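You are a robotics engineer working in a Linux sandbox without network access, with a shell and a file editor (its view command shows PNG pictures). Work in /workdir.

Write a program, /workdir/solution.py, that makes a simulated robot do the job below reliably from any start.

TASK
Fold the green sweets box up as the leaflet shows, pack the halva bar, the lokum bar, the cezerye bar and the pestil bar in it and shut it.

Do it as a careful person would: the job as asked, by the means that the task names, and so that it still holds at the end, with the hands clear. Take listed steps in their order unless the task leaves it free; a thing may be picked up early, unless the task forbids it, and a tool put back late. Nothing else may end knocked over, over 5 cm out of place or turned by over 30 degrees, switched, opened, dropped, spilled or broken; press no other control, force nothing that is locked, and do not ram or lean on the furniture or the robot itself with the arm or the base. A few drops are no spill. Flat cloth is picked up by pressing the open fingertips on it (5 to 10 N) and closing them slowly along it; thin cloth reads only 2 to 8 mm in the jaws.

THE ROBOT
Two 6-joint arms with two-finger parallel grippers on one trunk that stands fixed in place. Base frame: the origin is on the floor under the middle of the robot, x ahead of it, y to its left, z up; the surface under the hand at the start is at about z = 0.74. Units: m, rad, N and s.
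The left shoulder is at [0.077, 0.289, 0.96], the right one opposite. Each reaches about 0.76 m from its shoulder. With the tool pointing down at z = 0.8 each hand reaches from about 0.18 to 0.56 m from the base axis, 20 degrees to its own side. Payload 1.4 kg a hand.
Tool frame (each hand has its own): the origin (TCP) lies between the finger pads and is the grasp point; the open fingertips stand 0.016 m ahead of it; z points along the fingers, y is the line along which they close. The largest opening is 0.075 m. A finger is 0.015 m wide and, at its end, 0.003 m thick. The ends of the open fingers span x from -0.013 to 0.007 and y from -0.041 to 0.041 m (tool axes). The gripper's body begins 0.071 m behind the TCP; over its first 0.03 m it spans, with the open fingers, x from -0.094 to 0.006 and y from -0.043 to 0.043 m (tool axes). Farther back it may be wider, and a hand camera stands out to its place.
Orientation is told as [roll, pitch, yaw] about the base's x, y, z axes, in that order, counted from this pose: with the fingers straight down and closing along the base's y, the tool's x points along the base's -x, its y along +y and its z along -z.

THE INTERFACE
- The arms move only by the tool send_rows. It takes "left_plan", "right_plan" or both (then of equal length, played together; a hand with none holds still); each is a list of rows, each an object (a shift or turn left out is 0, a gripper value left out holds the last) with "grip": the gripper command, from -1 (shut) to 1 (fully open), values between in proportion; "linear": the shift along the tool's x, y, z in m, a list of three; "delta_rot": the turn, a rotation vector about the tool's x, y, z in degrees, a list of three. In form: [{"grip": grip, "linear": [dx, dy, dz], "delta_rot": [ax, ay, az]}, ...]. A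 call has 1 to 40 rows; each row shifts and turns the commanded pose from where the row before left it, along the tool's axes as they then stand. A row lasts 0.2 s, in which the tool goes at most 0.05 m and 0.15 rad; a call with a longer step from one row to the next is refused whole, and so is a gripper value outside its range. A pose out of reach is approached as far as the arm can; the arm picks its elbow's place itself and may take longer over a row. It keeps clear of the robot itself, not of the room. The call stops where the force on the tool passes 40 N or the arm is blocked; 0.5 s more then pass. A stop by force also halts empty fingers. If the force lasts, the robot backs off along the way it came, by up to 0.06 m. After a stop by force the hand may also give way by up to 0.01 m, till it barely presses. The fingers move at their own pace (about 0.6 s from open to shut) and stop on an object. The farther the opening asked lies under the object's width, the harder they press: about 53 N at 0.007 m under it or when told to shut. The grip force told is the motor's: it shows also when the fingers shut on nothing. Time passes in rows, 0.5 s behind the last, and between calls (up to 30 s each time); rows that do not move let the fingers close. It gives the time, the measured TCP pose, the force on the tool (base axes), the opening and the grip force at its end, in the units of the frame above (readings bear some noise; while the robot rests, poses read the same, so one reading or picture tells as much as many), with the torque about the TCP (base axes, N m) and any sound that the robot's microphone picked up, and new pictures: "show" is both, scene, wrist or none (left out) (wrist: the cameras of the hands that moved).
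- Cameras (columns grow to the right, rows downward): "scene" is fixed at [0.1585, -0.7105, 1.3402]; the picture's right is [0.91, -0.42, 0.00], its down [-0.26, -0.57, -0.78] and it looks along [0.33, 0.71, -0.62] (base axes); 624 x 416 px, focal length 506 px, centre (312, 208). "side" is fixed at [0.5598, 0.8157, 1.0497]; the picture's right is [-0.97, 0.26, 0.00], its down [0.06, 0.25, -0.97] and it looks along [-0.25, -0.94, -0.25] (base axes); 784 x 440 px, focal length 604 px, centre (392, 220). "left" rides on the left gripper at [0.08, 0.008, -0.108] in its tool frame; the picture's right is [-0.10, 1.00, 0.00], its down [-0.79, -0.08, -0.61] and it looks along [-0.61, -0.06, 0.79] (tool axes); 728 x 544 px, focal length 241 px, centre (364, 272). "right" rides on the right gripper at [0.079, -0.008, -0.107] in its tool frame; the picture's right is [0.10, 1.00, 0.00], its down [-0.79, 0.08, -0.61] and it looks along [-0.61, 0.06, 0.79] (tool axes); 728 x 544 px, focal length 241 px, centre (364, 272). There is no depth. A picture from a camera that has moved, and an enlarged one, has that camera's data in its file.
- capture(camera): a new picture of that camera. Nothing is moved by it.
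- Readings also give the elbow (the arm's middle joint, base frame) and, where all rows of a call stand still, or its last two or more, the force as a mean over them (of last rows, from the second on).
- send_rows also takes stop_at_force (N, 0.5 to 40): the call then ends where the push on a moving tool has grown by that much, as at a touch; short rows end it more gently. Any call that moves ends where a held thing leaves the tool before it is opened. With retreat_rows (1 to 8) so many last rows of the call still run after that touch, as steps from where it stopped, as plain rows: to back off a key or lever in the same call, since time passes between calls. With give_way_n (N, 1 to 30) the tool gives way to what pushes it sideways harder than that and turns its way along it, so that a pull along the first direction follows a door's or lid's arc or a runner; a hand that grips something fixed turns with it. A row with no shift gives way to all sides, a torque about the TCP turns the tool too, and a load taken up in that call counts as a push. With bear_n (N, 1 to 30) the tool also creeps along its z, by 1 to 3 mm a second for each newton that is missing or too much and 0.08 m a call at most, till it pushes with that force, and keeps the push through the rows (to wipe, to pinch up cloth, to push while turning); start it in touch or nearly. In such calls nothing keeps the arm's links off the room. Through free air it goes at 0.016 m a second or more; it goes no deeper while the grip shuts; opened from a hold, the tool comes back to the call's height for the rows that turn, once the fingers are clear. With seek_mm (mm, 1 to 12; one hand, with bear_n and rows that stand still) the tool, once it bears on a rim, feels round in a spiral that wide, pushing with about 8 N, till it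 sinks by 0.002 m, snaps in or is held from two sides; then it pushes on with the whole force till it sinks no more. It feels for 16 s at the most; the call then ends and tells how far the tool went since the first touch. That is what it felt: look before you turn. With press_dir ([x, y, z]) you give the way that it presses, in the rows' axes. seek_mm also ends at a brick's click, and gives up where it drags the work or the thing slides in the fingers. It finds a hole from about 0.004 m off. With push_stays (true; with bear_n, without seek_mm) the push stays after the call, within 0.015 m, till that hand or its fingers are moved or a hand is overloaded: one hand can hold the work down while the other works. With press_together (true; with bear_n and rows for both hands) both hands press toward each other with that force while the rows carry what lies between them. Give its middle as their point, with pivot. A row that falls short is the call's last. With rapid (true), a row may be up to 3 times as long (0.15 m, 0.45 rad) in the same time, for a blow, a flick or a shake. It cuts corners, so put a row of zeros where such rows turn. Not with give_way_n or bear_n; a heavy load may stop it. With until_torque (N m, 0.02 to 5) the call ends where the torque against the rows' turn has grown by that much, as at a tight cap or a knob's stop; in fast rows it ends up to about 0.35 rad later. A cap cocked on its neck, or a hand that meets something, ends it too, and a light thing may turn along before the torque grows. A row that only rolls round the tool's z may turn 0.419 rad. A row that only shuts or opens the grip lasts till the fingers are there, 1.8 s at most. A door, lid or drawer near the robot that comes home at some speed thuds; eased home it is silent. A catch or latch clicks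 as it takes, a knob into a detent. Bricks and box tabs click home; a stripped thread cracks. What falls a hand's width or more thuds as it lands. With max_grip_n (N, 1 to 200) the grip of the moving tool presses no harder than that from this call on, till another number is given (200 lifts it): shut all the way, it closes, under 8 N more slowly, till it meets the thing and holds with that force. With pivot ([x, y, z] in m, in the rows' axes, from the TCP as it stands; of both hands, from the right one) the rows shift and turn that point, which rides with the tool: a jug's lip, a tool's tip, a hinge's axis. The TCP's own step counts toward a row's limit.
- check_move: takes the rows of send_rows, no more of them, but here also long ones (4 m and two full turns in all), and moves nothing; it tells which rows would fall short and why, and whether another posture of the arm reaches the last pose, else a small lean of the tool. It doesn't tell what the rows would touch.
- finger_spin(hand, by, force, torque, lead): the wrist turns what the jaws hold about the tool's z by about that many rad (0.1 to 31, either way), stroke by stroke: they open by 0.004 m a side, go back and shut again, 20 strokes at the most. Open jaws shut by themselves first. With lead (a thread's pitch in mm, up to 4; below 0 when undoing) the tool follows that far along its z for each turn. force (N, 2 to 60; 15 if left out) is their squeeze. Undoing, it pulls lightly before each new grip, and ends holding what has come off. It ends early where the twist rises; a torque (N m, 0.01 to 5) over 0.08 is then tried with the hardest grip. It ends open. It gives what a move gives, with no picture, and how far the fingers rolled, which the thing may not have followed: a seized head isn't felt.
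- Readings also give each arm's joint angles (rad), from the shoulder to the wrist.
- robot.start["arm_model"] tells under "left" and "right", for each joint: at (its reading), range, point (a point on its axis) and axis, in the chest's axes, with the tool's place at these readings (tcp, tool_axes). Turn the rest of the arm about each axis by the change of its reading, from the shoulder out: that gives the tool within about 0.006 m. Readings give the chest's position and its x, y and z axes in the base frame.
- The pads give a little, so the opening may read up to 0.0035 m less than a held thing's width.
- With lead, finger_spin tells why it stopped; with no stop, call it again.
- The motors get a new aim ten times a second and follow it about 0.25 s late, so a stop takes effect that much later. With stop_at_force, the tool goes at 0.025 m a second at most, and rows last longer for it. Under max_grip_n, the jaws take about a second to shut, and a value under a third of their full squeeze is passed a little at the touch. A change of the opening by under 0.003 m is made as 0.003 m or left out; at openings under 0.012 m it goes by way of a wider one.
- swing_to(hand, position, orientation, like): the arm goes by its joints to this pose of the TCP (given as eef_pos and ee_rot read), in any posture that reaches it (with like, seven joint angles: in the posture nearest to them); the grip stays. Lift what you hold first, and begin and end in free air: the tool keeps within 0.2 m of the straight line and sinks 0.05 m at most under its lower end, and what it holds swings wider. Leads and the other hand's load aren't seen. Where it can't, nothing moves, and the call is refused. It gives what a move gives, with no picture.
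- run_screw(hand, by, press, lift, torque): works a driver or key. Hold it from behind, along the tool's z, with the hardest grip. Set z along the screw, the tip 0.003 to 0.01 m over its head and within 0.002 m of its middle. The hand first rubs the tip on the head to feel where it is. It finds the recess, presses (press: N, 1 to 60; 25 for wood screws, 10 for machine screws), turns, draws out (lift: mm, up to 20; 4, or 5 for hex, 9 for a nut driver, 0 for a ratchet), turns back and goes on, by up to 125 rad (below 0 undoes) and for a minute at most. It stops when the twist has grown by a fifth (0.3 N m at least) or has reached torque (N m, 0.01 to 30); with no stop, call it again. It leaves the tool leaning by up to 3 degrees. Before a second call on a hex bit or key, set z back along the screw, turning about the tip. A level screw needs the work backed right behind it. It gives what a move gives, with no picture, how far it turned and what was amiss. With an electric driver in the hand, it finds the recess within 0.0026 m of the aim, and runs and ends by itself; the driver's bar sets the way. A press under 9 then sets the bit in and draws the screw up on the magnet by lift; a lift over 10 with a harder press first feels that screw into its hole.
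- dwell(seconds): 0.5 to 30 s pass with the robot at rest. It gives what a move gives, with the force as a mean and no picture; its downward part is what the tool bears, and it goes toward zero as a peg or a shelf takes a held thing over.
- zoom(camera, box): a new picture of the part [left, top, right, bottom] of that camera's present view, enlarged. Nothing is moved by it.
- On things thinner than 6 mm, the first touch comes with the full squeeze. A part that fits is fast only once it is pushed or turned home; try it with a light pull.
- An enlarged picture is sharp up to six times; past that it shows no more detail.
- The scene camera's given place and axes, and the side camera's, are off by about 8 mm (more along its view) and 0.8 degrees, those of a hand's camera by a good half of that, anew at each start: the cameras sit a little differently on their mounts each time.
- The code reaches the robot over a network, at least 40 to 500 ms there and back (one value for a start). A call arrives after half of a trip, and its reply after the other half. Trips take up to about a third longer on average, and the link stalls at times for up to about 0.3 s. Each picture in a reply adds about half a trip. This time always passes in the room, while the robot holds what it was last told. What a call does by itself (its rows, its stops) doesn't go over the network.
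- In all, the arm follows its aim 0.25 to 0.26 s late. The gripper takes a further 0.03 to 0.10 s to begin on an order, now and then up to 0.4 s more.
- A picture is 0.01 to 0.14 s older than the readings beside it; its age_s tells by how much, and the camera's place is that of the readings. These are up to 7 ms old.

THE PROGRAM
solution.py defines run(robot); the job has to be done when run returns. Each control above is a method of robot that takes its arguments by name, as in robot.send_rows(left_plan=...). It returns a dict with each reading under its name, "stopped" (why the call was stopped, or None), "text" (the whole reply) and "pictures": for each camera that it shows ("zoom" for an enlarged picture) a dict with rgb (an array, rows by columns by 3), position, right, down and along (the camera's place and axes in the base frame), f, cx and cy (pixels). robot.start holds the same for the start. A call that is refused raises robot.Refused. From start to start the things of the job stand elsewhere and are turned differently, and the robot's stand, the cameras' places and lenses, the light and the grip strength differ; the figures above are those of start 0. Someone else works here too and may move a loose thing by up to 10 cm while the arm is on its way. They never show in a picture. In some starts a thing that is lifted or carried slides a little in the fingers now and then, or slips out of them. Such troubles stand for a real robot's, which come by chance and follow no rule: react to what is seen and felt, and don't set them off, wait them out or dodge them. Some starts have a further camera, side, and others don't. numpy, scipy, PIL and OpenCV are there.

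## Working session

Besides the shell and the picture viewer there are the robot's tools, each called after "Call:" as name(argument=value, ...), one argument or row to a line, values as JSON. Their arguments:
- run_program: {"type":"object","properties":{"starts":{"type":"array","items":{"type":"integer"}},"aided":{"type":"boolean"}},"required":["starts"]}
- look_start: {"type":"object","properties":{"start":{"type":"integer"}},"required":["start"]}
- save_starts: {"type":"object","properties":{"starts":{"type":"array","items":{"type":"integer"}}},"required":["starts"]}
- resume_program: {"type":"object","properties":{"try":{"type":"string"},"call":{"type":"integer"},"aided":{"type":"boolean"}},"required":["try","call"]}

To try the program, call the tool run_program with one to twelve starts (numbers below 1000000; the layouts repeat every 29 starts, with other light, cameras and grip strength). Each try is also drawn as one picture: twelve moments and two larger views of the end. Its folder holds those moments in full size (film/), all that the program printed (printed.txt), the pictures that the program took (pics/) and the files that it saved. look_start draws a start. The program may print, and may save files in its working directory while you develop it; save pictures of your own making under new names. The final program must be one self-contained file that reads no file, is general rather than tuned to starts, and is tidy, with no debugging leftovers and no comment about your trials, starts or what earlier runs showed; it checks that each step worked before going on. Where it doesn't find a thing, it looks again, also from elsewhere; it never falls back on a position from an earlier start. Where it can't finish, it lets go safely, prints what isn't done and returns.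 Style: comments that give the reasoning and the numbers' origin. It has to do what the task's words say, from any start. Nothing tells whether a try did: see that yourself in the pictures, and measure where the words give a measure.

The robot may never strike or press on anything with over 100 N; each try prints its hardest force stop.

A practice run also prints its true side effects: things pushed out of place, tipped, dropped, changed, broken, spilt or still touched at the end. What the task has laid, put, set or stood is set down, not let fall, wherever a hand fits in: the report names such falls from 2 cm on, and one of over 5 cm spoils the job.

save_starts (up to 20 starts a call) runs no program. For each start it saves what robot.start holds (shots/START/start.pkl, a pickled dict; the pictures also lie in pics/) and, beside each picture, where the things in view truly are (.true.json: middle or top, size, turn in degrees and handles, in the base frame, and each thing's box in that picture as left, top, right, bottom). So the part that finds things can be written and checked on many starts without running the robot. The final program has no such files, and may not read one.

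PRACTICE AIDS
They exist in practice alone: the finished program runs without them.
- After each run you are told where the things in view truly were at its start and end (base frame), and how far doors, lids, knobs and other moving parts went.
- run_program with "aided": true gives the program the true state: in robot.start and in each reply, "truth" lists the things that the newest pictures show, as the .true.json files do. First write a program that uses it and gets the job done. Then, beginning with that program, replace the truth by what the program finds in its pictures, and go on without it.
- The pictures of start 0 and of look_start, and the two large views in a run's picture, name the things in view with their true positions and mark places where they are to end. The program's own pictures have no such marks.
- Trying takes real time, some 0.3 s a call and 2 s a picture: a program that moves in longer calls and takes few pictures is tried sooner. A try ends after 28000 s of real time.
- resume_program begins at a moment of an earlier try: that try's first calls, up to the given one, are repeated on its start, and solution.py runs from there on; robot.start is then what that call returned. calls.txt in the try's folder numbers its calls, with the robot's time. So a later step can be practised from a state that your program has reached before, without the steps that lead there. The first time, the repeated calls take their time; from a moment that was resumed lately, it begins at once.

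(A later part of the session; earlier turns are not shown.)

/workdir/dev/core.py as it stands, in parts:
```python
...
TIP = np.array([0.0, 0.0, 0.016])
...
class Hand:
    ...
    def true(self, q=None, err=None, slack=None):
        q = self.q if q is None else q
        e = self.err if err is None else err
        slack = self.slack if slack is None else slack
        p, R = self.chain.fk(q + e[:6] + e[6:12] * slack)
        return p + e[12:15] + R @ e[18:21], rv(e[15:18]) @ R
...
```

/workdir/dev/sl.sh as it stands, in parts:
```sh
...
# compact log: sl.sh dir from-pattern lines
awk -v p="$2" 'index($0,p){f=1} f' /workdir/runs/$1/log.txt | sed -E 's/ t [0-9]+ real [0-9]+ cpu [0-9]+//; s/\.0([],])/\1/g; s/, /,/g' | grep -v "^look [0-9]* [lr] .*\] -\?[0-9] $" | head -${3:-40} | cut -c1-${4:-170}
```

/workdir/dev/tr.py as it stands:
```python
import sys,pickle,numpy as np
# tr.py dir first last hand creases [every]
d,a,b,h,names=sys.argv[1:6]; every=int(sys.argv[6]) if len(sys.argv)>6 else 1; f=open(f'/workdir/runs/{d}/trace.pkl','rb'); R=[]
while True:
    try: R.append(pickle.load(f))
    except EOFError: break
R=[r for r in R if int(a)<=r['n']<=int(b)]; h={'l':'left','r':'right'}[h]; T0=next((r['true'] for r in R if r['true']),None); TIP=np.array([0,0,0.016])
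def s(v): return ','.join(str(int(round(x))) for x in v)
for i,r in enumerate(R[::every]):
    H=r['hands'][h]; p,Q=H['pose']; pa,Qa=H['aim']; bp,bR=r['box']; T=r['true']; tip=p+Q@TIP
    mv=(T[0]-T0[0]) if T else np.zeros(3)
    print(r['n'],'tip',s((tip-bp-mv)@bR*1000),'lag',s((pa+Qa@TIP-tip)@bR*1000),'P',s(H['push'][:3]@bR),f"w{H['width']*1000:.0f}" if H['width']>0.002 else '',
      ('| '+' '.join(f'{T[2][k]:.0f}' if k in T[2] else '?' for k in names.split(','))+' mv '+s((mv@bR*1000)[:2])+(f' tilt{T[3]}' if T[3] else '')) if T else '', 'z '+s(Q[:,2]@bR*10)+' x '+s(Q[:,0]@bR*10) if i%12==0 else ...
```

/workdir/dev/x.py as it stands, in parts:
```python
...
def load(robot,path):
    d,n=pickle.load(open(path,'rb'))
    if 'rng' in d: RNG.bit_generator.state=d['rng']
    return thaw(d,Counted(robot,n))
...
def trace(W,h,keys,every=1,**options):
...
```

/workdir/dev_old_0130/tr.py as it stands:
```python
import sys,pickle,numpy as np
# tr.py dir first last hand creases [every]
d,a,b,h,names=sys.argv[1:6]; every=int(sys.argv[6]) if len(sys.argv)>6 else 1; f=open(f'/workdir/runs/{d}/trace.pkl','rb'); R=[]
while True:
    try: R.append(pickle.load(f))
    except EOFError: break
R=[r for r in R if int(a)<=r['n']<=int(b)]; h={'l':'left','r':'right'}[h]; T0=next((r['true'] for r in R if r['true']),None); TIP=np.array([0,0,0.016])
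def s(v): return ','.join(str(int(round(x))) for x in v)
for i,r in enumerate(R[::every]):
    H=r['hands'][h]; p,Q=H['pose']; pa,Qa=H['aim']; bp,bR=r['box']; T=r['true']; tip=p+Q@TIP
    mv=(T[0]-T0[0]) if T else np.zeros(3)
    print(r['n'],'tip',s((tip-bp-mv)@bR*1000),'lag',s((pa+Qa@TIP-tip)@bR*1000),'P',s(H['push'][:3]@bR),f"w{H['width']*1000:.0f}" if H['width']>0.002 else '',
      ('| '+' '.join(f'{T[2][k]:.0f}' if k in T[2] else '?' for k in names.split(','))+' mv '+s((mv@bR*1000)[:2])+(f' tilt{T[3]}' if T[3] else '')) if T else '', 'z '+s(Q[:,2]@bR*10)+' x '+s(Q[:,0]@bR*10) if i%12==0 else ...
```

```bash
cd /workdir && python3 - <<'E'
import json,glob
f=sorted(glob.glob('shots/0/pics/*scene*.true.json')+glob.glob('shots/0/*scene*.true.json'))
print(f)
T=json.load(open(f[0]))
for t in (T if isinstance(T,list) else T.get('things',T)):
    print({k:v for k,v in t.items() if k not in('box',)})
E
```

```text
['shots/0/pics/000_scene.true.json']
{'name': 'green sweets box', 'centre': [0.334, -0.073, 0.741], 'size': [0.193, 0.133, 0.003], 'yaw': 21.0, 'tilt': 0, 'foot_top_z': [0.74, 0.743]}
{'name': 'halva bar', 'centre': [0.301, 0.329, 0.749], 'size': [0.085, 0.032, 0.019], 'yaw': 162.0, 'tilt': 0, 'foot_top_z': [0.74, 0.759]}
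{'name': 'green sweets box inside', 'top': [0.333, -0.072, 0.743], 'size': [0.166, 0.096], 'yaw': 21.0}
{'name': 'lokum bar', 'centre': [0.517, 0.267, 0.749], 'size': [0.085, 0.032, 0.019], 'yaw': -113.0, 'tilt': 0, 'foot_top_z': [0.74, 0.759]}
{'name': 'cezerye bar', 'centre': [0.25, -0.306, 0.749], 'size': [0.085, 0.032, 0.019], 'yaw': 104.0, 'tilt': 0, 'foot_top_z': [0.74, 0.759]}
{'name': 'pestil bar', 'centre': [0.412, -0.285, 0.749], 'size': [0.085, 0.032, 0.019], 'yaw': 25.0, 'tilt': 0, 'foot_top_z': [0.74, 0.759]}
{'name': 'green sweets box lid', 'centre': [0.272, 0.089, 0.741], 'moves': 'turns', 'axis': [0.94, 0.35, 0.0], 'pivot': [0.294, 0.031, 0.741], 'now': -0.0, 'shut_open': [90.0, 0.0]}
{'name': 'green sweets box wall top', 'centre': [0.374, -0.181, 0.741], 'moves': 'turns', 'axis': [-0.94, -0.35, 0.0], 'pivot': [0.373, -0.178, 0.741], 'now': -0.0, 'shut_open': [90.0, 0.0]}
{'name': 'green sweets box inner wall', 'centre': [0.383, -0.205, 0.741], 'handles': [[0.388, -0.218, 0.741]], 'moves': 'turns', 'axis': [-0.94, -0.35, 0.0], 'pivot': [0.376, -0.184, 0.741], 'now': 0.0, 'shut_open': [90.0, 0.0]}
{'name': 'green sweets box right lid wing', 'centre': [0.373, 0.13, 0.741], 'handles': [[0.381, 0.144, 0.741]], 'moves': 'turns', 'axis': [0.35, -0.94, 0.0], 'pivot': [0.358, 0.121, 0.741], 'now': 0.0, 'shut_open': [90.0, 0.0]}
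{'name': 'green sweets box front wall', 'centre': [0.365, -0.157, 0.741], 'moves': 'turns', 'axis': [-0.94, -0.35, 0.0], 'pivot': [0.357, -0.136, 0.741], 'now': -0.0, 'shut_open': [90.0, 0.0]}
{'name': 'green sweets box left front ear', 'centre': [0.255, -0.201, 0.741], 'handles': [[0.271, -0.219, 0.741]], 'moves': 'turns', 'axis': [-0.94, -0.35, 0.0], 'pivot': [0.244, -0.175, 0.741], 'now': -0.0, 'shut_open': [90.0, 0.0]}
{'name': 'green sweets box lid flap', 'centre': [0.244, 0.163, 0.741], 'handles': [[0.24, 0.173, 0.741]], 'moves': 'turns', 'axis': [0.94, 0.35, 0.0], 'pivot': [0.251, 0.146, 0.741], 'now': 0.0, 'shut_open': [90.0, 0.0]}
{'name': 'green sweets box back wall', 'centre': [0.302, 0.01, 0.741], 'moves': 'turns', 'axis': [0.94, 0.35, 0.0], 'pivot': [0.31, -0.011, 0.741], 'now': -0.0, 'shut_open': [90.0, 0.0]}
{'name': 'green sweets box right back ear', 'centre': [0.413, 0.052, 0.741], 'handles': [[0.403, 0.068, 0.741]], 'moves': 'turns', 'axis': [0.94, 0.35, 0.0], 'pivot': [0.423, 0.028, 0.741], 'now': 0.0, 'shut_open': [90.0, 0.0]}
{'name': 'green sweets box left side', 'centre': [0.222, -0.116, 0.741], 'moves': 'turns', 'axis': [-0.35, 0.94, 0.0], 'pivot': [0.243, -0.108, 0.741], 'now': 0.0, 'shut_open': [90.0, 0.0]}
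```

```bash
cd /workdir && for d in runs/078* runs/079* runs/080* runs/081* runs/082*; do echo "== $d"; ls $d | head -8 | tr '\n' ' '; echo; tail -12 $d/log.txt | sed -E 's/\.0([],])/\1/g; s/, /,/g' | cut -c1-150; done; cat dev/e5[3-5].py | head -40
```

```text
== runs/078_start20
calls.txt film film.png log.txt look_0622.pkl look_0629.pkl look_0632.pkl look_0727.pkl 
 s 137 [-34,52] w1 lag [2,4,-8] P [-0,-4,-12] lid 87 flap 9 bear+ 90 [-0,10] 0
 s 138 [-34,51] w1 lag [3,4,-7] P [-0,-5,-17] lid 88 flap -2 bear+ 90 [-0,10] 0
 s 139 [-35,46] w1 lag [3,4,-2] P [-0,-7,-22] lid 91 flap -58 bear+ 90 [-0,10] 0
 s 140 [-35,39] w0 lag [4,5,5] P [-0,-8,-26] lid 94 flap -82 bear+ 90 [-0,9] 0
 s 141 [-34,41] w0 lag [2,4,3] P [-0,-4,-12] lid 94 flap -82 bear+ 90 [-0,9] 0
 s 142 [-34,43] w0 lag [2,3,1] P [-0,-2,-6] lid 94 flap -81 bear+ 90 [-0,9] 0
 s 143 [-33,44] w0 lag [1,3,1] P [-0,-0,-1] lid 95 flap -77 bear+ 89 [1,8] 0
 s 144 [-32,47] w0 lag [1,2,6] P [0,0,0] back 87 lid 95 flap -62 bear+ 89 [0,8] 0
 s 145 [-34,56] w0 lag [1,4,2] P [0,0,0] back 87 lid 90 flap -21 bear+ 89 [0,8] 0
 s 146 [-32,76] w0 lag [3,2,-3] P [0,0,0] back 86 lid 81 flap -21 [0,8] 0
 s 147 [-31,102] w0 lag [2,1,-4] P [0,0,0] back 84 lid 71 flap -21 [0,6] 0
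TRUE  1284 front 89.4 top 82.7 inner 96.3 back 84.0 lid 70.7 flap -20.9 side+ 89.8 bear+ 89.1 wing+ 93.6 fear- 89.6 wing- 89.8 [364,-68] -12 0
== runs/079_start20
calls.txt film film.png log.txt look_0811.pkl look_0819.pkl look_0844.pkl look_0856.pkl 
 s 137 [20,2] w0 lag [14,-18,43] P [-0,-3,-14] back 49 lid 22 flap 93 bear+ 86 bear- 86 [-11,-104] 0
 s 138 [21,0] w0 lag [15,-18,45] P [-0,-4,-20] back 49 lid 22 flap 93 bear+ 86 bear- 86 [-11,-104] 0
 s 139 [22,-1] w0 lag [15,-19,46] P [-0,-5,-26] back 49 lid 22 flap 93 bear+ 86 bear- 86 [-11,-104] 0
 s 140 [20,2] w0 lag [14,-17,42] P [0,-2,-12] back 49 lid 22 flap 93 bear+ 86 bear- 86 [-11,-104] 0
 s 141 [17,4] w0 lag [16,-14,41] P [0,-1,-6] back 49 lid 22 flap 93 bear+ 86 bear- 86 [-11,-104] 0
 s 142 [11,11] w0 lag [19,-8,34] P [0,-0,-1] back 49 lid 22 flap 93 bear+ 86 bear- 86 [-11,-104] 0
 s 143 [-1,51] w0 lag [4,3,2] P [0,0,0] back 52 lid 22 flap 93 bear+ 86 bear- 87 [-11,-106] 0
 s 144 [2,57] w0 lag [1,-0,3] P [0,0,0] back 51 lid 22 flap 93 bear+ 86 bear- 87 [-11,-106] 0
 s 145 [2,73] w0 lag [1,0,0] P [0,0,0] back 51 lid 22 flap 93 bear+ 86 bear- 87 [-12,-108] 0
 s 146 [3,98] w0 lag [1,-0,0] P [0,0,0] back 52 lid 22 flap 93 bear+ 86 bear- 87 [-14,-114] 0
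 s 147 [3,138] w0 lag [1,0,-0] P [0,0,0] back 53 lid 22 flap 93 bear+ 86 bear- 87 [-17,-120] 1
TRUE  1411 front 89.4 top 83.1 inner 95.9 back 53.2 lid 21.9 flap 93.0 side+ 88.9 bear+ 86.3 wing+ 66.4 bear- 86.8 [329,-195] -11 0
== runs/080_start20
calls.txt film film.png log.txt look_1267.pkl look_1278.pkl look_1281.pkl look_1319.pkl 
 s 40 [1,46] w0 lag [-1,1,-1] P [-0,-3,-14] lid 89 wing+ -18 [-4,-4] 0
 s 41 [2,45] w0 lag [-1,1,-0] P [-0,-4,-20] lid 89 wing+ -18 [-3,-3] 0
 s 42 [5,39] w0 lag [2,-2,6] P [-0,-5,-26] lid 89 wing+ -19 [-2,-2] 0
 s 43 [3,46] w0 lag [-3,-0,-2] P [-0,-2,-12] lid 89 wing+ -18 [-2,-2] 0
 s 44 [2,48] w0 lag [-3,1,-3] P [-0,-1,-6] lid 89 wing+ -19 [-2,-2] 0
 s 45 [1,49] w0 lag [-3,1,-4] P [-0,-0,-1] lid 89 wing+ -19 [-2,-2] 0
 s 46 [1,58] w0 lag [-3,2,-5] P [0,0,0] lid 82 flap 96 wing+ -4 [-2,-4] 0
 s 47 [2,63] w0 lag [-1,0,-3] P [0,0,0] back 87 lid 81 wing+ 1 wing- -2 [-3,-6] 0
 s 48 [4,72] w0 lag [-0,-0,1] P [0,0,0] back 82 lid 77 wing+ 1 wing- -2 [-5,-11] 0
 s 49 [3,95] w0 lag [1,-1,3] P [0,0,0] back 66 lid 64 bear+ 88 wing+ 1 bear- 88 wing- -2 [-5,-44] 0
 s 50 [3,137] w0 lag [0,0,1] P [0,0,0] back 57 bear+ 87 wing+ 1 wing- -2 [-3,-50] 0
TRUE  1400 front 89.4 top 83.3 inner 95.7 back 56.6 lid 56.8 flap 92.7 side+ 89.0 wing+ 0.8 side- 89.0 wing- -1.9 [337,-117] -10 0
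== runs/081_start20
calls.txt film film.png log.txt look_1132.pkl look_1144.pkl look_1147.pkl look_1178.pkl 
 s 39 [7,48] w0 lag [1,3,-2] P [0,0,-14] lid 85 flap 36 [-9,-12] 0
 s 40 [8,46] w0 lag [2,2,1] P [0,0,-20] lid 87 flap 16 [-9,-12] 0
 s 41 [6,47] w0 lag [1,3,-0] P [0,0,-12] lid 87 flap 12 [-9,-12] 0
 s 42 [6,48] w0 lag [1,4,-2] P [0,0,-6] lid 87 flap 12 [-9,-12] 0
 s 43 [5,50] w0 lag [1,5,-4] P [0,0,-1] lid 87 flap 19 [-8,-13] 0
 s 44 [4,62] w0 lag [-3,5,-10] P [0,0,0] back 88 lid 77 flap 37 [-6,-17] 0
 s 45 [6,65] w0 lag [-1,3,-6] P [0,0,0] back 85 lid 77 flap 37 [-6,-17] 0
 s 46 [6,65] w0 lag [-2,3,-1] P [0,0,0] back 85 lid 76 flap 37 [-6,-17] 0
 s 47 [11,78] w0 lag [3,-1,2] P [0,0,0] back 81 lid 63 flap 37 [-9,-24] 0
 s 48 [10,118] w0 lag [3,-1,1] P [0,0,0] back 55 flap 37 bear+ 86 bear- 86 [-9,-60] 0
TRUE  1309 front 89.4 top 82.2 inner 96.8 back 54.8 lid 53.6 flap 37.0 bear+ 86.4 wing+ 93.7 bear- 86.4 wing- 89.8 [346,-140] -7 0
TRUE  1313 front 89.4 top 82.2 inner 96.8 back 54.5 lid 53.4 flap 37.0 bear+ 86.4 wing+ 93.7 bear- 86.4 wing- 89.8 [346,-140] -7 0
== runs/082_start20
calls.txt film film.png log.txt pics printed.txt s_000.png s_001.png 
 s 12 [9,44] w0 lag [1,0,1] P [0,0,-12] lid 92 flap 88 [-10,-7] 0
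 s 13 [9,43] w0 lag [1,-1,3] P [0,0,-18] lid 92 flap 88 [-10,-7] 0
 s 14 [8,44] w0 lag [1,0,1] P [0,0,-12] lid 92 flap 88 [-10,-7] 0
 s 15 [8,46] w0 lag [0,1,-0] P [0,0,-6] lid 92 flap 88 [-10,-7] 0
 s 16 [4,48] w0 lag [1,4,-2] P [0,0,-1] lid 93 flap 88 [-11,-9] 0
 s 17 [3,49] w0 lag [2,5,1] P [0,0,0] lid 93 flap 88 [-11,-9] 0
 s 18 [4,53] w0 lag [3,4,0] P [0,0,0] back 87 lid 91 flap 88 [-12,-10] 0
 s 19 [6,62] w0 lag [-1,1,-2] P [0,0,0] back 87 lid 91 flap 88 [-12,-10] 0
 s 20 [9,75] w0 lag [2,-1,1] P [0,0,0] back 87 lid 91 flap 88 [-12,-10] 0
 s 21 [10,117] w0 lag [2,-1,-1] P [0,0,0] back 87 lid 91 flap 88 [-12,-10] 0
TRUE  1305 front 89.4 top 82.2 inner 96.8 back 87.0 lid 91.2 flap 88.0 fear+ 89.6 bear+ 89.3 wing+ 93.8 fear- 89.6 bear- 89.3 [350,-90] -8 0
TRUE  1309 front 89.4 top 82.2 inner 96.8 back 87.0 lid 91.2 flap 88.0 bear+ 89.3 wing+ 93.8 fear- 89.6 bear- 89.3 [350,-90] -8 0
def run2(robot):
    W=load(robot,'/workdir/runs/081_start20/state_tucked.pkl')
    BRIEF[0]='y'; TRACE[0]=1
    h,g='left','right'
    W.box=W.box.with_({'back':90,'lid':73,'flap':97})
    k0=W.hands[h].key(); k0.opening=k0.ask=0.0
    def down(z,f=0,y=0.0):
        k=k0.off(-z*UP-y*W.box.R[:,1]).plus(-f*UP); k.into=-UP; return k
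    drive(W,h,[down(0.003,4,0.001),down(0.006,4,0.002)],most=5)
    last=W.hands[g].key(); last.opening=last.ask=0.0
    trace(W,g,[last.off(z * UP - y * W.box.R[:, 1]) for y, z in ((0.008, 0.002), (0.025, 0.008), (0.055, 0.03))])
    drive(W,h,[down(z,5,0.003) for z in (0.009,0.012,0.015,0.018,0.021)],most=10); save(W,'down')
    k1=W.hands[h].key(); k1.opening=k1.ask=0.0
    trace(W,h,[k1.off(0).plus(-f*UP) for f in (12,18,12,6,1)])
    trace(W,h,[k1.off(z*UP) for z in (0.004,0.008,0.015,0.03,0.07)])
    truth_now(W)
    W.robot.dwell(seconds=20); truth_now(W)
def run2(robot):
    W=World(Counted(robot)); note('T',time.time()); survey(W); save(W,'survey'); note('T',time.time())
    tr={t['name']:t for r in W.robot.replies for t in r[2].get('truth',[])}
    for k in BARS:
        if k+' bar' in tr: note(k,mm(W.things[k][0][:2]-tr[k+' bar']['centre'][:2],0))
def run2(robot):
    W=World(Counted(robot)); survey(W)
    global next_step
    ns=next_step
    def next_step(W):
        s=ns(W)
        if s[0].startswith('side') and 'upright' not in s[0] and W.tries[s[0]]<3: return s
        for n in('side+','side-'):
            if W.box.ang[n]<79 and W.tries[n]<2: return n,partial(bend,W,n)
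    work(W); save(W,'end')
```

```bash
cd /workdir && python3 dev/st.py 086_start7,086_start17,086_start23,086_start1,086_start12,086_start28,086_start3,086_start14 'roll|seat|front|upright' | cut -c1-190
```

```text
== 086_start7
401 side+ upright #1: r1.1 > side+ 82
420 side- upright #1: r1.19 > side- 85
477 front #1: r0.86 > fear+ 90 front 41 inner 9 top 29 !top 29/38 inner 9/2
520 roll #1: r0.62 STOP <CLICKS 0> > fear+ 84 front 54 inner 36 top 55
584 roll #2: r0.58 STOP <CLICKS 0> MOVED > fear- 97 inner 49 top 51 !top 51/58 fear- 97/88
648 roll #3: r0.83 STOP <CLICKS 0> > inner 45 top 58 !inner 45/54 fear- 100/88
731 roll #4: r0.92 STOP <CLICKS 0> <GIVE UP the step "roll" has failed again and again> > fear+ 85 fear- 92 inner 53 top 54
== 086_start17
384 side+ upright #1: l1.18 > side+ 84
404 side- upright #1: l1.15 > side- 82
446 front #1: r0.86 > front 14 inner 17 top 22 !top 22/42 inner 17/1
488 front #2: r1.04 > front 40 inner 9 top 36 !top 36/42 inner 9/3
522 roll #1: S l1.13 r0.96 STOP <CLICKS 0> > fear- 85 front 55 inner 36 top 57
612 roll #2: r0.93 <CLICKS 0> >  !inner 39/45
675 roll #3: r0.94 STOP <CLICKS 0> > inner 47 top 56
740 roll #4: r0.88 STOP <CLICKS 0> <GIVE UP the step "roll" has failed again and again> > 
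== 086_start23
552 side+ upright #1: l1.18 > side+ 84
571 side- upright #1: l1.09 > side- 84
617 front #1: l0.86 > front 38 inner 11 top 30 !top 30/39 inner 11/4
660 roll #1: S l1.21 l0.61 STOP <CLICKS 0> > fear- 82 front 55 inner 51 top 48 !top 48/57 inner 51/42
752 roll #2: l0.58 <CLICKS 0> > inner 48 top 59 !fear+ 93/86
817 roll #3: l0.57 STOP <CLICKS 0> > inner 52 top 51 !fear+ 95/86
879 roll #4: l0.6 STOP <CLICKS 0> <GIVE UP the step "roll" has failed again and again> > fear+ 100 inner 42 top 59 !inner 42/52 fear+ 100/87
== 086_start1
467 side+ upright #1: l1.04 > side+ 87
487 side- upright #1: l1.19 > side- 87
532 front #1: r0.86 > front 23 inner 15 top 32 !top 32/46 inner 15/3
576 front #2: r1.01 > front 47 inner 4 top 43
608 roll #1: S r1.18 r0.79 STOP <CLICKS 0> > front 53 inner 37 top 58
697 roll #2: r0.75 STOP <CLICKS 2> > fear- 97 front 88 inner 87 top 92 !fear- 97/90
== 086_start12
416 side+ upright #1: S l1.18 l1.02 > side+ 87 side- 82
480 front #1: r0.87 > front 18 top 27 !top 27/38 inner 11/3
524 front #2: r0.92 > front 40 inner 6 top 42
567 roll #1: S l1.18 r0.35 STOP <CLICKS 0> > fear+ 81 front 49 inner 44 side+ 92 top 60 !inner 44/51 side+ 92/86 fear+ 81/87
667 roll #2: S r1.15 r0.89 STOP <CLICKS 2> > front 91 inner 92 side- 91 top 84 !top 84/92 fear+ 83/90 fear- 84/90
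== 086_start28
474 side+ upright #1: S l1.17 l1.03 > side+ 84 side- 81
532 front #1: r0.83 > front 39 inner 12 top 27 !top 27/16 inner 12/26
579 roll #1: N-9 <TROUBLE out of reach> > 
587 roll #2: S l1.08 r0.97 STOP <CLICKS 2> > fear+ 92 front 88 inner 97 side+ 88 side- 88 top 81 !top 81/87
== 086_start3
405 side+ upright #1: l1.11 > bear- 89 side+ 84
438 side- upright #1: r1.19 > side- 85
482 front #1: r0.86 > front 36 inner 11 top 32 !top 32/11 inner 11/35
527 roll #1: S r1.21 r0.31 STOP <CLICKS 2> > front 90 inner 104 side+ 88 top 75
== 086_start14
361 side+ upright #1: r1.05 > side+ 83
380 side- upright #1: r1.18 > side- 81
422 front #1: r0.86 > front 35 inner 7 top 36
468 roll #1: r0.64 STOP <CLICKS 2> > fear+ 82 fear- 83 front 92 inner 93 side+ 91 side- 89 top 95 !fear+ 82/90 fear- 83/90
```

```bash
cd /workdir && grep -n "STOP\|CLICK\|SOUND\|STEP roll" runs/086_start{7,17,14}/log.txt | sed -E 's/runs.086_//; s/log.txt:[0-9]*//; s/ t [0-9]+ real.*//' | cut -c1-150 | grep -v "STEP roll #[34]" | head -24;  python3 dev/tr.py 086_start7 530 580 r front,top,inner,fear+,fear- | cut -c1-110
```

```text
start7/:STEP roll #1 call 520
start7/:STOP stopped in row 3 (right hand): the held thing left the tool; the comma [[-0.2, 2.0, 3.1], [0.6, -0.5, 1.4]]
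start7/:STOP stopped in row 3 (right hand): the held thing left the tool; the comma [[-0.9, 1.7, 3.3], [1.2, -0.6, 2.6]]
start7/:STOP stopped in row 3 (right hand): the held thing left the tool; the comma [[-0.7, 2.3, 3.3], [0.0, 0.0, 1.8]]
start7/:STOP stopped in row 3 (right hand): the held thing left the tool; the comma [[-0.2, 1.5, 3.3], [1.3, -0.7, 2.1]]
start7/:CLICKS 0
start7/:STEP roll #2 call 584
start7/:STOP stopped in row 2 (right hand): the held thing left the tool; the comma [[0.0, 1.5, 3.3], [0.1, 0.2, 1.2]]
start7/:STOP stopped in row 2 (right hand): the force on the tool passed its limit  [[-0.6, -1.0, -0.1], [1.4, 1.0, 2.1]]
start7/:STOP stopped in row 2 (right hand): the held thing left the tool; the comma [[0.5, 0.3, 1.0], [1.5, -0.4, 1.9]]
start7/:CLICKS 0
start7/:STOP stopped in row 1 (right hand): the held thing left the tool; the comma [[-0.1, 0.7, 1.0], [0.2, -0.8, 2.0]]
start7/:STOP stopped in row 2 (right hand): the force on the tool passed its limit  [[-0.5, -1.6, -1.2], [0.7, 0.5, -0.2]]
start7/:STOP stopped in row 2 (right hand): the force on the tool passed its limit  [[-0.5, 0.5, 0.2], [2.1, 0.1, 5.7]]
start7/:STOP stopped in row 2 (right hand): the held thing left the tool; the comma [[-1.0, 0.4, 1.0], [-0.4, -0.6, 2.4]]
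start7/:CLICKS 0
start7/:STOP stopped in row 2 (right hand): the force on the tool passed its limit  [[-0.3, 0.4, 2.0], [2.7, 1.4, 3.1]]
start7/:STOP stopped in row 6 (right hand): the force on the tool passed its limit  [[0.7, 0.6, 0.4], [1.5, -0.1, 2.5]]
start7/:CLICKS 0
start17/:STEP roll #1 call 522
start17/:STOP stopped in row 3 (right hand): the held thing left the tool; the comma [[0.0, 2.7, 3.6], [0.1, -0.4, 2.1]]
start17/:STOP stopped in row 3 (right hand): the held thing left the tool; the comma [[-0.4, 2.2, 3.2], [0.6, -1.3, 1.5]]
start17/:STOP stopped in row 2 (right hand): the held thing left the tool; the comma [[-0.5, 1.5, 3.6], [0.3, 0.0, 1.3]]
start17/:STOP stopped in row 3 (right hand): the held thing left the tool; the comma [[-1.4, 1.0, 3.1], [0.7, -0.4, 0.6]]
530 tip -69,-143,70 lag 1,0,-1 P 0,0,0 w33 | 40 38 2 ? 89 mv 0,0 z -2,5,-9 x -10,-1,2
531 tip -72,-134,58 lag 0,0,-1 P 0,0,0 w33 | 40 38 2 ? 89 mv 1,0 
532 tip -72,-127,57 lag 1,0,0 P 0,1,0 w33 | 41 38 2 ? 89 mv 1,0 
533 tip -72,-119,61 lag 1,1,0 P 0,1,0 w33 | 47 38 2 ? 89 mv 1,0 
534 tip -72,-111,63 lag 1,2,1 P 0,1,0 w36 | 54 40 2 ? 89 mv 1,0 
535 tip -71,-101,65 lag 0,0,0 P 0,1,0 w36 | 61 43 2 ? 89 mv 1,0 
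536 tip -69,-92,65 lag -2,0,0 P 0,1,0 w41 | 67 46 2 ? 89 mv 1,0 
537 tip -70,-84,64 lag -1,2,-1 P 0,1,0 w44 | 72 47 3 ? 89 mv 1,-1 
538 tip -70,-75,61 lag -1,1,0 P 0,1,-1 w47 | 78 52 4 ? 89 mv 1,-1 
539 tip -70,-68,58 lag -1,-1,-1 P 0,1,-1 w50 | 82 54 4 ? 89 mv 1,-1 
540 tip -70,-64,54 lag -1,-1,-2 P 0,1,-1 w50 | 85 58 6 ? 89 mv 1,-1 
541 tip -70,-62,51 lag -1,0,-3 P -1,1,-2 w50 | 86 60 8 ? 89 mv 1,-1 
542 tip -69,-59,44 lag -1,-1,-3 P -1,1,-3 w53 | 88 68 9 ? 93 mv 1,-1 z -2,5,-9 x -10,-1,1
543 tip -70,-56,36 lag -1,-2,0 P -1,1,-3 w53 | 90 79 10 ? 96 mv 1,-1 
544 tip -70,-55,33 lag -1,-1,-1 P -1,0,-3 w51 | 90 86 10 ? 96 mv 1,-1 
545 tip -69,-53,30 lag -1,-1,-2 P -1,0,-3 w47 | 91 90 11 ? 96 mv 1,-1 
546 tip -70,-51,29 lag -1,-1,-3 P -1,-1,-4 w41 | 91 97 11 ? 94 mv 1,-1 
547 tip -72,-49,30 lag 0,0,-5 P 0,0,-5 w34 | 91 97 18 ? 93 mv 1,-1 
548 tip -71,-51,30 lag 0,0,-5 P 0,0,-5 w34 | 91 98 17 ? 93 mv 1,-1 
549 tip -72,-51,29 lag 0,1,-6 P 0,0,-5 w30 | 91 99 26 ? 93 mv 1,-1 
550 tip -70,-53,29 lag 0,1,-6 P 0,0,-5 w30 | 91 98 26 ? 92 mv 1,-1 
551 tip -73,-51,26 lag -1,0,-5 P 0,0,-5 w27 | 91 99 37 ? 92 mv 1,-1 
552 tip -71,-53,27 lag -1,0,-5 P 0,0,-5 w28 | 91 98 37 ? 91 mv 1,-1 
553 tip -73,-52,25 lag 0,-1,-5 P 0,0,-5 w25 | 91 99 46 ? 90 mv 1,-1 
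554 tip -71,-55,26 lag 0,-1,-5 P 0,0,-5 w25 | 90 98 46 ? 90 mv 1,-1 z -2,0,-10 x -10,0,2
555 tip -70,-56,23 lag -1,-2,-3 P 0,0,-5 w25 | 91 99 52 ? 90 mv 1,-1 
556 tip -70,-57,24 lag -1,-2,-5 P 0,0,-2 w21 | 91 98 58 ? 90 mv 1,-1 
557 tip -70,-57,23 lag -1,-3,-5 P 0,0,-2 w21 | 91 97 58 ? 90 mv 1,-1 
558 tip -70,-57,24 lag -1,-5,-5 P 0,0,-2 w21 | 91 97 58 ? 90 mv 1,-1 
559 tip -70,-58,24 lag -1,-7,-5 P 0,0,-2 w20 | 91 97 59 ? 90 mv 1,-1 
560 tip -70,-58,24 lag -1,-7,-5 P 0,0,-2 w20 | 91 96 60 ? 90 mv 1,-1 
561 tip -70,-58,24 lag -1,-7,-5 P 0,0,-2 w20 | 91 96 60 ? 90 mv 1,-1 
562 tip -71,-56,24 lag 0,-7,-6 P 0,0,0 w21 | 90 96 60 ? 90 mv 1,-1 
563 tip -71,-57,23 lag 0,-6,-5 P 0,0,0 w21 | 90 96 60 ? 90 mv 1,-1 
564 tip -72,-57,25 lag 1,-5,-7 P 0,0,0 w20 | 90 96 60 ? 90 mv 1,-1 
565 tip -73,-57,25 lag 2,-5,-7 P 0,0,0 w20 | 90 96 60 ? 90 mv 1,-1 
566 tip -73,-58,23 lag 3,-4,-7 P 0,0,-4 w20 | 90 97 60 ? 90 mv 1,-1 z -5,0,-9 x -9,0,5
567 tip -75,-58,20 lag 4,-5,-7 P 0,0,-9 w21 | 90 97 60 ? 90 mv 1,-1 
568 tip -74,-58,20 lag 3,-5,-9 P 0,0,-14 w21 | 90 97 60 ? 90 mv 1,-1 
569 tip -77,-58,17 lag 6,-4,-7 P 0,0,-20 w21 | 90 97 60 ? 90 mv 1,-1 
570 tip -78,-58,16 lag 7,-4,-7 P 0,0,-26 w21 | 90 96 60 ? 90 mv 1,-1 
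571 tip -79,-58,16 lag 8,-4,-6 P 0,0,-31 w21 | 90 97 60 ? 90 mv 1,-1 
572 tip -75,-58,19 lag 3,-5,-10 P 0,0,-12 w21 | 90 96 60 ? 90 mv 1,-1 
573 tip -75,-57,22 lag 3,-5,-11 P 0,0,-2 w21 | 90 96 60 ? 90 mv 1,-2 
574 tip -75,-57,22 lag 4,-5,-11 P 0,0,-1 w21 | 90 96 60 ? 90 mv 1,-2 
575 tip -75,-57,22 lag 4,-6,-11 P 0,0,0 w21 | 90 96 60 ? 90 mv 1,-2 
576 tip -75,-61,21 lag 4,-3,-9 P 0,0,0 w45 | 89 96 51 ? 90 mv 1,-2 
577 tip -74,-67,21 lag 4,1,0 P 0,0,0 w70 | 88 93 48 ? 90 mv 1,-2 
578 tip -69,-65,44 lag -2,-1,1 P 0,0,0 w70 | 80 74 42 ? 89 mv 1,-2 z -4,0,-9 x -9,0,4
579 tip -68,-67,62 lag -3,2,4 P 0,0,0 w70 | 52 58 34 ? 88 mv 1,-2 
580 tip -70,-66,79 lag -1,1,1 P 0,0,0 w70 | 52 58 34 ? 88 mv 1,-2 
```

```bash
cd /workdir && python3 dev/tr.py 086_start14 492 522 r front,top,inner | cut -c1-100; echo; python3 dev/tr.py 086_start3 575 612 r front,top,inner 2| cut -c1-100
```

```text
492 tip -69,-55,40 lag 0,-3,-4 P -1,0,-4 w53 | 85 74 12 mv 0,0 z -2,5,-8 x -10,-1,1
493 tip -70,-56,40 lag 0,-3,-4 P -1,0,-4 w53 | 85 74 12 mv 0,0 
494 tip -69,-56,39 lag -1,-2,-3 P -1,0,-5 w53 | 84 76 12 mv 0,0 
495 tip -69,-56,32 lag -1,-1,0 P -1,-1,-6 w50 | 82 90 13 mv 0,0 
496 tip -69,-55,32 lag 0,1,-4 P -1,-1,-6 w47 | 80 93 14 mv 0,0 
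497 tip -70,-54,33 lag -1,0,-6 P -1,-1,-6 w41 | 80 91 19 mv 1,0 
498 tip -70,-53,32 lag -1,-1,-5 P -1,-1,-8 w41 | 81 90 20 mv 1,0 
499 tip -70,-53,31 lag -1,-1,-4 P -1,-1,-9 w41 | 81 88 25 mv 1,0 
500 tip -70,-53,28 lag -1,-1,-1 P -1,-1,-9 w41 | 83 86 31 mv 1,0 
501 tip -69,-53,29 lag -2,0,-3 P 0,0,-5 w35 | 84 79 46 mv 1,0 
502 tip -71,-51,25 lag -1,0,-1 P 0,0,-5 w30 | 87 90 47 mv 1,0 
503 tip -69,-54,25 lag -2,0,-2 P 0,0,-5 w30 | 87 90 47 mv 1,0 
504 tip -70,-55,23 lag -1,0,-1 P 0,0,-5 w27 | 88 94 48 mv 1,0 z -2,1,-10 x -10,0,2
505 tip -69,-57,20 lag -1,0,0 P 0,0,-5 w24 | 88 97 56 mv 1,0 
506 tip -70,-59,20 lag -1,-1,0 P 0,0,-5 w24 | 89 97 60 mv 1,0 
507 tip -69,-58,21 lag -2,-3,-2 P 0,0,-2 w22 | 91 89 69 mv 1,0 
508 tip -69,-59,21 lag -2,-4,-2 P 0,0,-2 w20 | 91 85 75 mv 1,0 
509 tip -69,-60,21 lag -2,-4,-3 P 0,0,-2 w18 | 91 77 89 mv 1,0 
510 tip -70,-63,21 lag -1,-3,-3 P 0,0,-2 w10 | 90 70 110 mv 1,0 
511 tip -70,-63,21 lag -1,-3,-3 P 0,0,-2 w10 | 90 70 110 mv 1,0 
512 tip -70,-63,21 lag -1,-3,-3 P 0,0,-2 w10 | 90 70 110 mv 1,0 
513 tip -71,-63,21 lag 0,-1,-3 P 0,0,0 w10 | 90 70 110 mv 1,0 
514 tip -71,-63,21 lag 0,0,-3 P 0,0,0 w11 | 90 71 109 mv 1,0 
515 tip -72,-64,21 lag 0,0,-3 P 0,0,0 w10 | 90 73 107 mv 1,0 
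516 tip -73,-64,21 lag 2,0,-3 P 0,0,0 w10 | 90 77 103 mv 1,0 z -5,0,-9 x -9,0,5
517 tip -73,-64,20 lag 2,0,-4 P 0,0,-4 w10 | 90 80 101 mv 1,0 
518 tip -73,-64,19 lag 2,-1,-6 P 0,0,-9 w10 | 90 80 101 mv 1,0 
519 tip -73,-63,18 lag 2,-1,-7 P 0,0,-14 w10 | 90 81 100 mv 1,0 
520 tip -73,-63,17 lag 2,-1,-7 P 0,0,-20 w10 | 90 86 95 mv 1,0 
521 tip -76,-65,13 lag 5,1,-3 P 0,0,-26 w10 | 90 90 90 mv 1,0 
522 tip -77,-65,12 lag 6,1,-2 P 0,0,-31 w10 | 90 92 89 mv 1,0 

575 tip -69,-54,29 lag -1,0,0 P -2,0,-4 w48 | 91 24 88 mv 0,0 z -2,5,-9 x -10,-1,1
577 tip -69,-52,24 lag -1,-1,1 P 0,0,-5 w34 | 89 23 109 mv 0,0 
579 tip -69,-53,23 lag -1,-1,-1 P 0,0,-5 w28 | 90 26 117 mv 0,0 
581 tip -69,-54,21 lag -1,-2,0 P 0,0,-5 w26 | 90 27 122 mv 0,-1 
583 tip -69,-58,20 lag -1,-1,-1 P 0,0,-2 w19 | 91 39 125 mv 0,-1 
585 tip -69,-61,19 lag -1,-1,-1 P 0,0,-2 w11 | 91 56 123 mv 0,-1 
587 tip -70,-62,19 lag -1,-2,-1 P 0,0,-2 w10 | 91 58 121 mv 1,-1 
589 tip -71,-61,19 lag 1,-2,-1 P 0,0,0 w11 | 91 59 120 mv 1,-1 
591 tip -72,-62,21 lag 1,-1,-3 P 0,0,0 w10 | 91 59 120 mv 1,-1 
593 tip -73,-62,23 lag 1,0,-7 P 0,0,-4 w10 | 91 60 119 mv 2,-1 
595 tip -72,-62,21 lag 0,0,-10 P 0,0,-14 w10 | 90 68 112 mv 2,-1 
597 tip -76,-63,18 lag 4,1,-8 P 0,0,-26 w10 | 90 80 101 mv 2,-1 
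599 tip -73,-62,21 lag 0,0,-11 P 0,0,-12 w10 | 90 80 101 mv 2,-1 z -5,-1,-9 x -9,0,5
601 tip -72,-62,21 lag 1,0,-11 P 0,0,-1 w20 | 90 79 100 mv 2,-2 
603 tip -73,-66,21 lag 0,2,-9 P 0,0,0 w45 | 90 78 100 mv 2,-2 
605 tip -67,-63,43 lag -5,-3,2 P 0,0,0 w70 | 90 78 100 mv 2,-2 
607 tip -71,-64,80 lag -1,-1,0 P 0,0,0 w70 | 90 78 100 mv 2,-2 
```

```bash
cd /workdir && python3 dev/st.py 086_start7,086_start17,086_start23,086_start1,086_start12,086_start28,086_start3,086_start14 'edge' | sed -E 's/ edge//; s/ (f|b)ear[+-] -?[0-9]+(\/-?[0-9]+)?//g' | cut -c1-70 | awk '/^==/{printf "\n%s: ",$2; next}{printf "%s | ",$0}'
```

```text
086_start7: 12 side- #1: r1.1 > side- 5 | 25 side- #2: r1.08 > side- 15 | 86 side+ #1: r1.12 > side+ 13 | 440 inner #1: r0.92 >  | 453 inner #2: r0.89 > inner 3 top 5 | 465 inner #3: r0.88 > inner 4 | 
086_start17: 13 side- #1: l1.02 > side- 13 | 25 side+ #1: l1.0 > side+ 10 | 420 inner #1: r0.92 > inner 3 top 5 | 434 inner #2: r0.9 > inner 4 top 9 | 
086_start23: 13 side- #1: l1.17 > side- 12 | 79 side+ #1: l1.0 > | 96 side+ #2: l0.93 >  | 108 side+ #3: l0.94 >  | 120 side+ #4: l0.82 > side+ 13 | 591 inner #1: l0.92 > inner 3 top 6 | 605 inner #2: l0.9 > inner 5 | 
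086_start1: 12 side- #1: l1.11 > side- 11 | 122 side+ #1: l1.04 > side+ 10 | 174 side+ #2: l1.02 > side+ 14 | 503 inner #1: r0.93 > inner 4 | 520 inner #2: r0.88 > inner 7 !inner 7/0 | 819 flap #1: l1.18 > flap 12 | 880 wing+ #1: l1.08 > wing+ 11 | 896 wing+ #2: l1.03 > wing+ 18 | 982 wing- #1: S r1.2 l1.01 > wing+ 93 wing- 12 | 
086_start12: 12 side+ #1: l1.02 > side+ 11 | 84 side- #1: l0.94 > side- 13 | 453 inner #1: r0.93 > inner 5 | 468 inner #2: r0.92 > inner 8 !inner 8/1 | 748 flap #1: l1.18 > flap 11 top 91 | 764 flap #2: l1.15 > flap 19 | 818 wing+ #1: l1.2 > wing+ 11 | 836 wing+ #2: l1.17 > wing+ 17 | 897 wing- #1: l0.98 > wing- 5 | 915 wing- #2: l0.93 > wing- 12 | 
086_start28: 12 side- #1: l0.97 > side- 11 | 103 side+ #1: S l1.17 l1.0 > side+ 6 | 141 side+ #2: l0.98 > side+ 10 | 514 inner #1: r0.89 > inner 6 top 6 | 677 flap #1: l0.93 MOVED <TROUBLE the box has moved> > inner 89 top 91 | 691 flap #2: S l1.14 l1.07 > flap 9 | 726 flap #3: l1.07 > flap 15 | 795 wing+ #1: S l1.17 l1.01 > wing+ 12 | 834 wing+ #2: l1.0 > wing+ 21 | 951 wing- #1: l1.05 > wing- 12 | 967 wing- #2: l1.04 > wing- 23 | 
086_start3: 12 side+ #1: l1.16 > side+ 11 | 78 side- #1: S l1.17 l0.99 > side- 13 | 425 inner #1: r0.93 MOVED <TROUBLE the box has moved> >  | 455 inner #2: r0.89 > inner 3 top 5 | 469 inner #3: r0.9 > inner 6 | 611 flap #1: l1.18 > flap 13 inner 89 top 91 !top 91/78 | 675 wing+ #1: l1.17 > wing+ 13 | 744 wing- #1: l1.03 > wing- 12 !top 91/78 inner 89/101 | 
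086_start14: 12 side- #1: r1.08 > side- 13 | 101 side+ #1: r1.02 > side+ 9 | 118 side+ #2: r1.01 > side+ 13 | 397 inner #1: r0.93 >  | 410 inner #2: r0.92 > top 8 | 535 flap #1: l1.11 > flap 10 inner 89 top 90 | 552 flap #2: l1.1 > flap 15 | 616 wing+ #1: S r1.18 l1.07 >  | 655 wing+ #2: l1.01 >  | 670 wing+ #3: l1.04 >  | 684 wing+ #4: l1.0 <GIVE UP the step "wing+ edge" has failed again and | 
```

```bash
cd /workdir && cat > dev/tr2.py <<'E'
import sys,pickle,numpy as np
# tr2.py dir first last hand creases : both fingertips
d,a,b,h,names=sys.argv[1:6]; f=open(f'/workdir/runs/{d}/trace.pkl','rb'); R=[]
while True:
    try: R.append(pickle.load(f))
    except EOFError: break
R=[r for r in R if int(a)<=r['n']<=int(b)]; h={'l':'left','r':'right'}[h]; TIP=np.array([0,0,0.016])
def s(v): return ','.join(str(int(round(x))) for x in v)
for i,r in enumerate(R):
    H=r['hands'][h]; p,Q=H['pose']; pa,Qa=H['aim']; bp,bR=r['box']; T=r['true']
    print(r['n'],*[s((p+Q@(TIP+[0,k*H['width']/2,0])-bp)@bR*1000) for k in(-1,1)],'lag',s((pa+Qa@TIP-p-Q@TIP)@bR*1000),'P',s(H['push'][:3]@bR),f"w{H['width']*1000:.0f}",
      ('| '+' '.join(f'{T[2][k]:.0f}' if k in T[2] else '?' for k in names.split(','))+' off '+s(((bp-T[0])@bR*1000)[:2])) if T else '', 'z '+s(Q[:,2]@bR*10) if i==len(R)-1 else '')
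E
python3 dev/tr2.py 086_start14 646 696 l wing+,back,lid | cut -c1-100; python3 dev/tr2.py 086_start23 88 132 l side+ | cut -c1-100
```

```text
646 62,181,6 137,181,2 lag 1,-1,2 P 0,0,0 w75 | 0 ? 0 off 4,-7 
647 62,179,7 137,179,3 lag 1,0,1 P 0,0,0 w75 | 0 ? 0 off 4,-7 
648 70,179,1 128,180,-1 lag -3,0,3 P 0,0,-25 w58 | 0 ? 0 off 1,-7 
649 72,180,1 141,180,30 lag -10,0,1 P 0,0,-8 w74 | 0 ? 0 off 1,-7 
650 68,180,23 138,180,51 lag -3,0,-1 P 0,0,0 w75 | 0 ? 0 off 2,-8 
651 68,178,36 137,177,63 lag -2,2,-2 P 0,0,0 w75 | 0 ? 0 off 2,-8 
656 62,180,22 136,180,18 lag 1,0,1 P 0,0,0 w75 | 0 ? 0 off 4,-8 
658 66,178,13 141,178,10 lag -3,2,0 P 0,0,0 w75 | 0 ? 0 off 5,-7 
659 67,178,9 141,178,7 lag -3,1,-2 P 0,0,0 w75 | 0 ? 0 off 5,-7 
660 63,180,6 137,180,2 lag 1,0,2 P 0,0,0 w75 | 0 ? 0 off 5,-7 
661 63,180,6 137,180,3 lag 1,0,1 P 0,0,0 w75 | 0 ? 0 off 5,-7 
662 62,180,7 137,180,4 lag 1,0,0 P 0,0,0 w75 | 0 ? 0 off 5,-7 
663 72,180,1 128,180,-1 lag -4,-1,3 P 0,0,-25 w56 | 2 ? 0 off 1,-7 
664 74,182,2 142,182,31 lag -12,-2,1 P 0,0,-8 w74 | 0 ? 0 off 3,-7 
665 70,181,25 139,181,52 lag -4,-1,-3 P 0,0,0 w75 | 0 ? 0 off 4,-7 
666 68,178,37 138,178,65 lag -3,2,-3 P 0,0,0 w75 | 0 ? 0 off 4,-7 
671 61,180,21 136,181,18 lag 2,-1,2 P 0,0,0 w75 | 0 ? 0 off 4,-7 
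673 62,179,13 137,179,9 lag 1,1,1 P 0,0,0 w75 | 0 ? 0 off 5,-7 
674 66,178,11 141,178,8 lag -3,1,-3 P 0,0,0 w75 | 0 ? 0 off 5,-7 
675 66,178,10 141,179,7 lag -3,1,-3 P 0,0,0 w75 | 0 ? 0 off 5,-7 
676 63,180,7 138,180,4 lag 0,0,1 P 0,0,0 w75 | 0 ? 0 off 5,-7 
677 68,181,0 126,181,-2 lag -1,-2,4 P 0,0,-25 w58 | 1 ? 0 off 1,-7 
678 71,181,1 140,182,30 lag -9,-1,1 P 0,0,-8 w74 | 0 ? 0 off 1,-7 
679 68,181,25 138,181,52 lag -3,-1,-3 P 0,0,0 w75 | 0 ? 0 off 2,-7 
680 67,179,36 137,179,64 lag -2,1,-2 P 0,0,0 w75 | 0 ? 0 off 2,-7 
685 63,180,23 137,180,20 lag 1,0,0 P 0,0,0 w75 | 0 ? 0 off 4,-7 
687 60,180,10 134,180,6 lag 3,0,3 P 0,0,0 w75 | 0 ? 0 off 5,-7 
688 61,180,6 135,180,2 lag 3,-1,2 P 0,0,0 w75 | 0 ? 0 off 5,-7 
689 63,180,6 137,180,3 lag 0,0,1 P 0,0,0 w75 | 0 ? 0 off 5,-7 
690 65,179,9 140,179,6 lag -1,0,-1 P 0,0,0 w75 | 0 ? 0 off 5,-7 
691 65,179,9 140,179,6 lag -3,1,-1 P 0,0,0 w75 | 0 ? 0 off 5,-7 
692 69,181,0 126,181,-2 lag -1,-1,4 P 0,0,-25 w57 | 1 -0 0 off 2,-7 
693 73,181,1 141,182,31 lag -10,-1,1 P 0,0,-8 w74 | 0 ? 0 off 2,-8 
694 67,182,24 137,182,52 lag -2,-2,-2 P 0,0,0 w75 | 0 ? 0 off 3,-8 
695 66,178,36 136,178,63 lag -1,2,-2 P 0,0,0 w75 | 0 ? 0 off 3,-8 z 3,-4,-8
88 151,20,2 76,20,5 lag 0,0,1 P 0,0,0 w75 | 0 off 7,2 
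89 146,21,-2 84,21,0 lag -7,-2,2 P 0,0,-25 w61 | 0 off 3,3 
90 150,23,40 84,22,5 lag -7,-3,-3 P 0,0,-8 w75 | 0 off 3,3 
91 149,25,54 82,25,20 lag -3,-5,0 P 0,0,0 w75 | 0 off 3,3 
92 144,21,67 76,21,34 lag 2,-1,-1 P 0,0,0 w75 | 0 off 3,3 
97 151,18,19 76,18,22 lag 0,0,1 P 0,0,0 w75 | 0 off 5,4 
99 151,17,7 76,16,10 lag -1,3,2 P 0,0,0 w75 | 0 off 5,4 
100 150,20,4 75,20,7 lag 0,0,-1 P 0,0,0 w75 | 0 off 5,4 
101 146,23,-2 82,24,0 lag -6,-4,2 P 0,0,-25 w64 | 0 off 2,4 
102 148,25,39 82,25,5 lag -5,-5,-3 P 0,0,-8 w75 | 0 off 2,4 
103 148,26,54 81,26,20 lag -3,-6,0 P 0,0,0 w75 | 0 off 2,4 
104 144,22,64 77,23,31 lag 2,-3,1 P 0,0,0 w75 | 0 off 2,4 
109 152,20,21 77,20,25 lag -1,-1,-1 P 0,0,0 w75 | 0 off 5,4 
111 150,19,8 75,19,11 lag 1,1,0 P 0,0,0 w75 | 0 off 5,4 
112 151,19,2 76,19,6 lag 0,1,1 P 0,0,0 w75 | 0 off 5,4 
113 146,21,-2 84,21,0 lag -7,-2,2 P 0,0,-25 w62 | 0 off 2,4 
114 150,24,39 84,23,4 lag -7,-3,-2 P 0,0,-8 w75 | 0 off 1,4 
115 147,26,55 80,25,21 lag -2,-5,-1 P 0,0,0 w75 | 0 off 2,4 
116 143,24,65 76,24,32 lag 2,-4,0 P 0,0,0 w75 | 0 off 2,4 
121 152,20,20 77,20,24 lag -1,0,0 P 0,0,0 w75 | 0 off 5,4 
123 150,20,9 75,20,12 lag 0,0,0 P 0,0,0 w75 | 0 off 6,4 
124 150,21,4 75,21,7 lag 0,-1,0 P 0,0,0 w75 | 0 off 6,4 
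125 146,24,-2 84,24,0 lag -6,-5,2 P 0,0,-25 w62 | 0 off 2,4 
126 149,25,40 83,25,5 lag -6,-5,-2 P 0,0,-8 w75 | 14 off 2,4 
127 146,23,56 79,23,22 lag -1,-3,-1 P 0,0,0 w75 | 14 off 2,4 
128 144,22,66 77,23,33 lag 1,-2,0 P 0,0,0 w75 | 14 off 2,4 z 4,-3,-9
```

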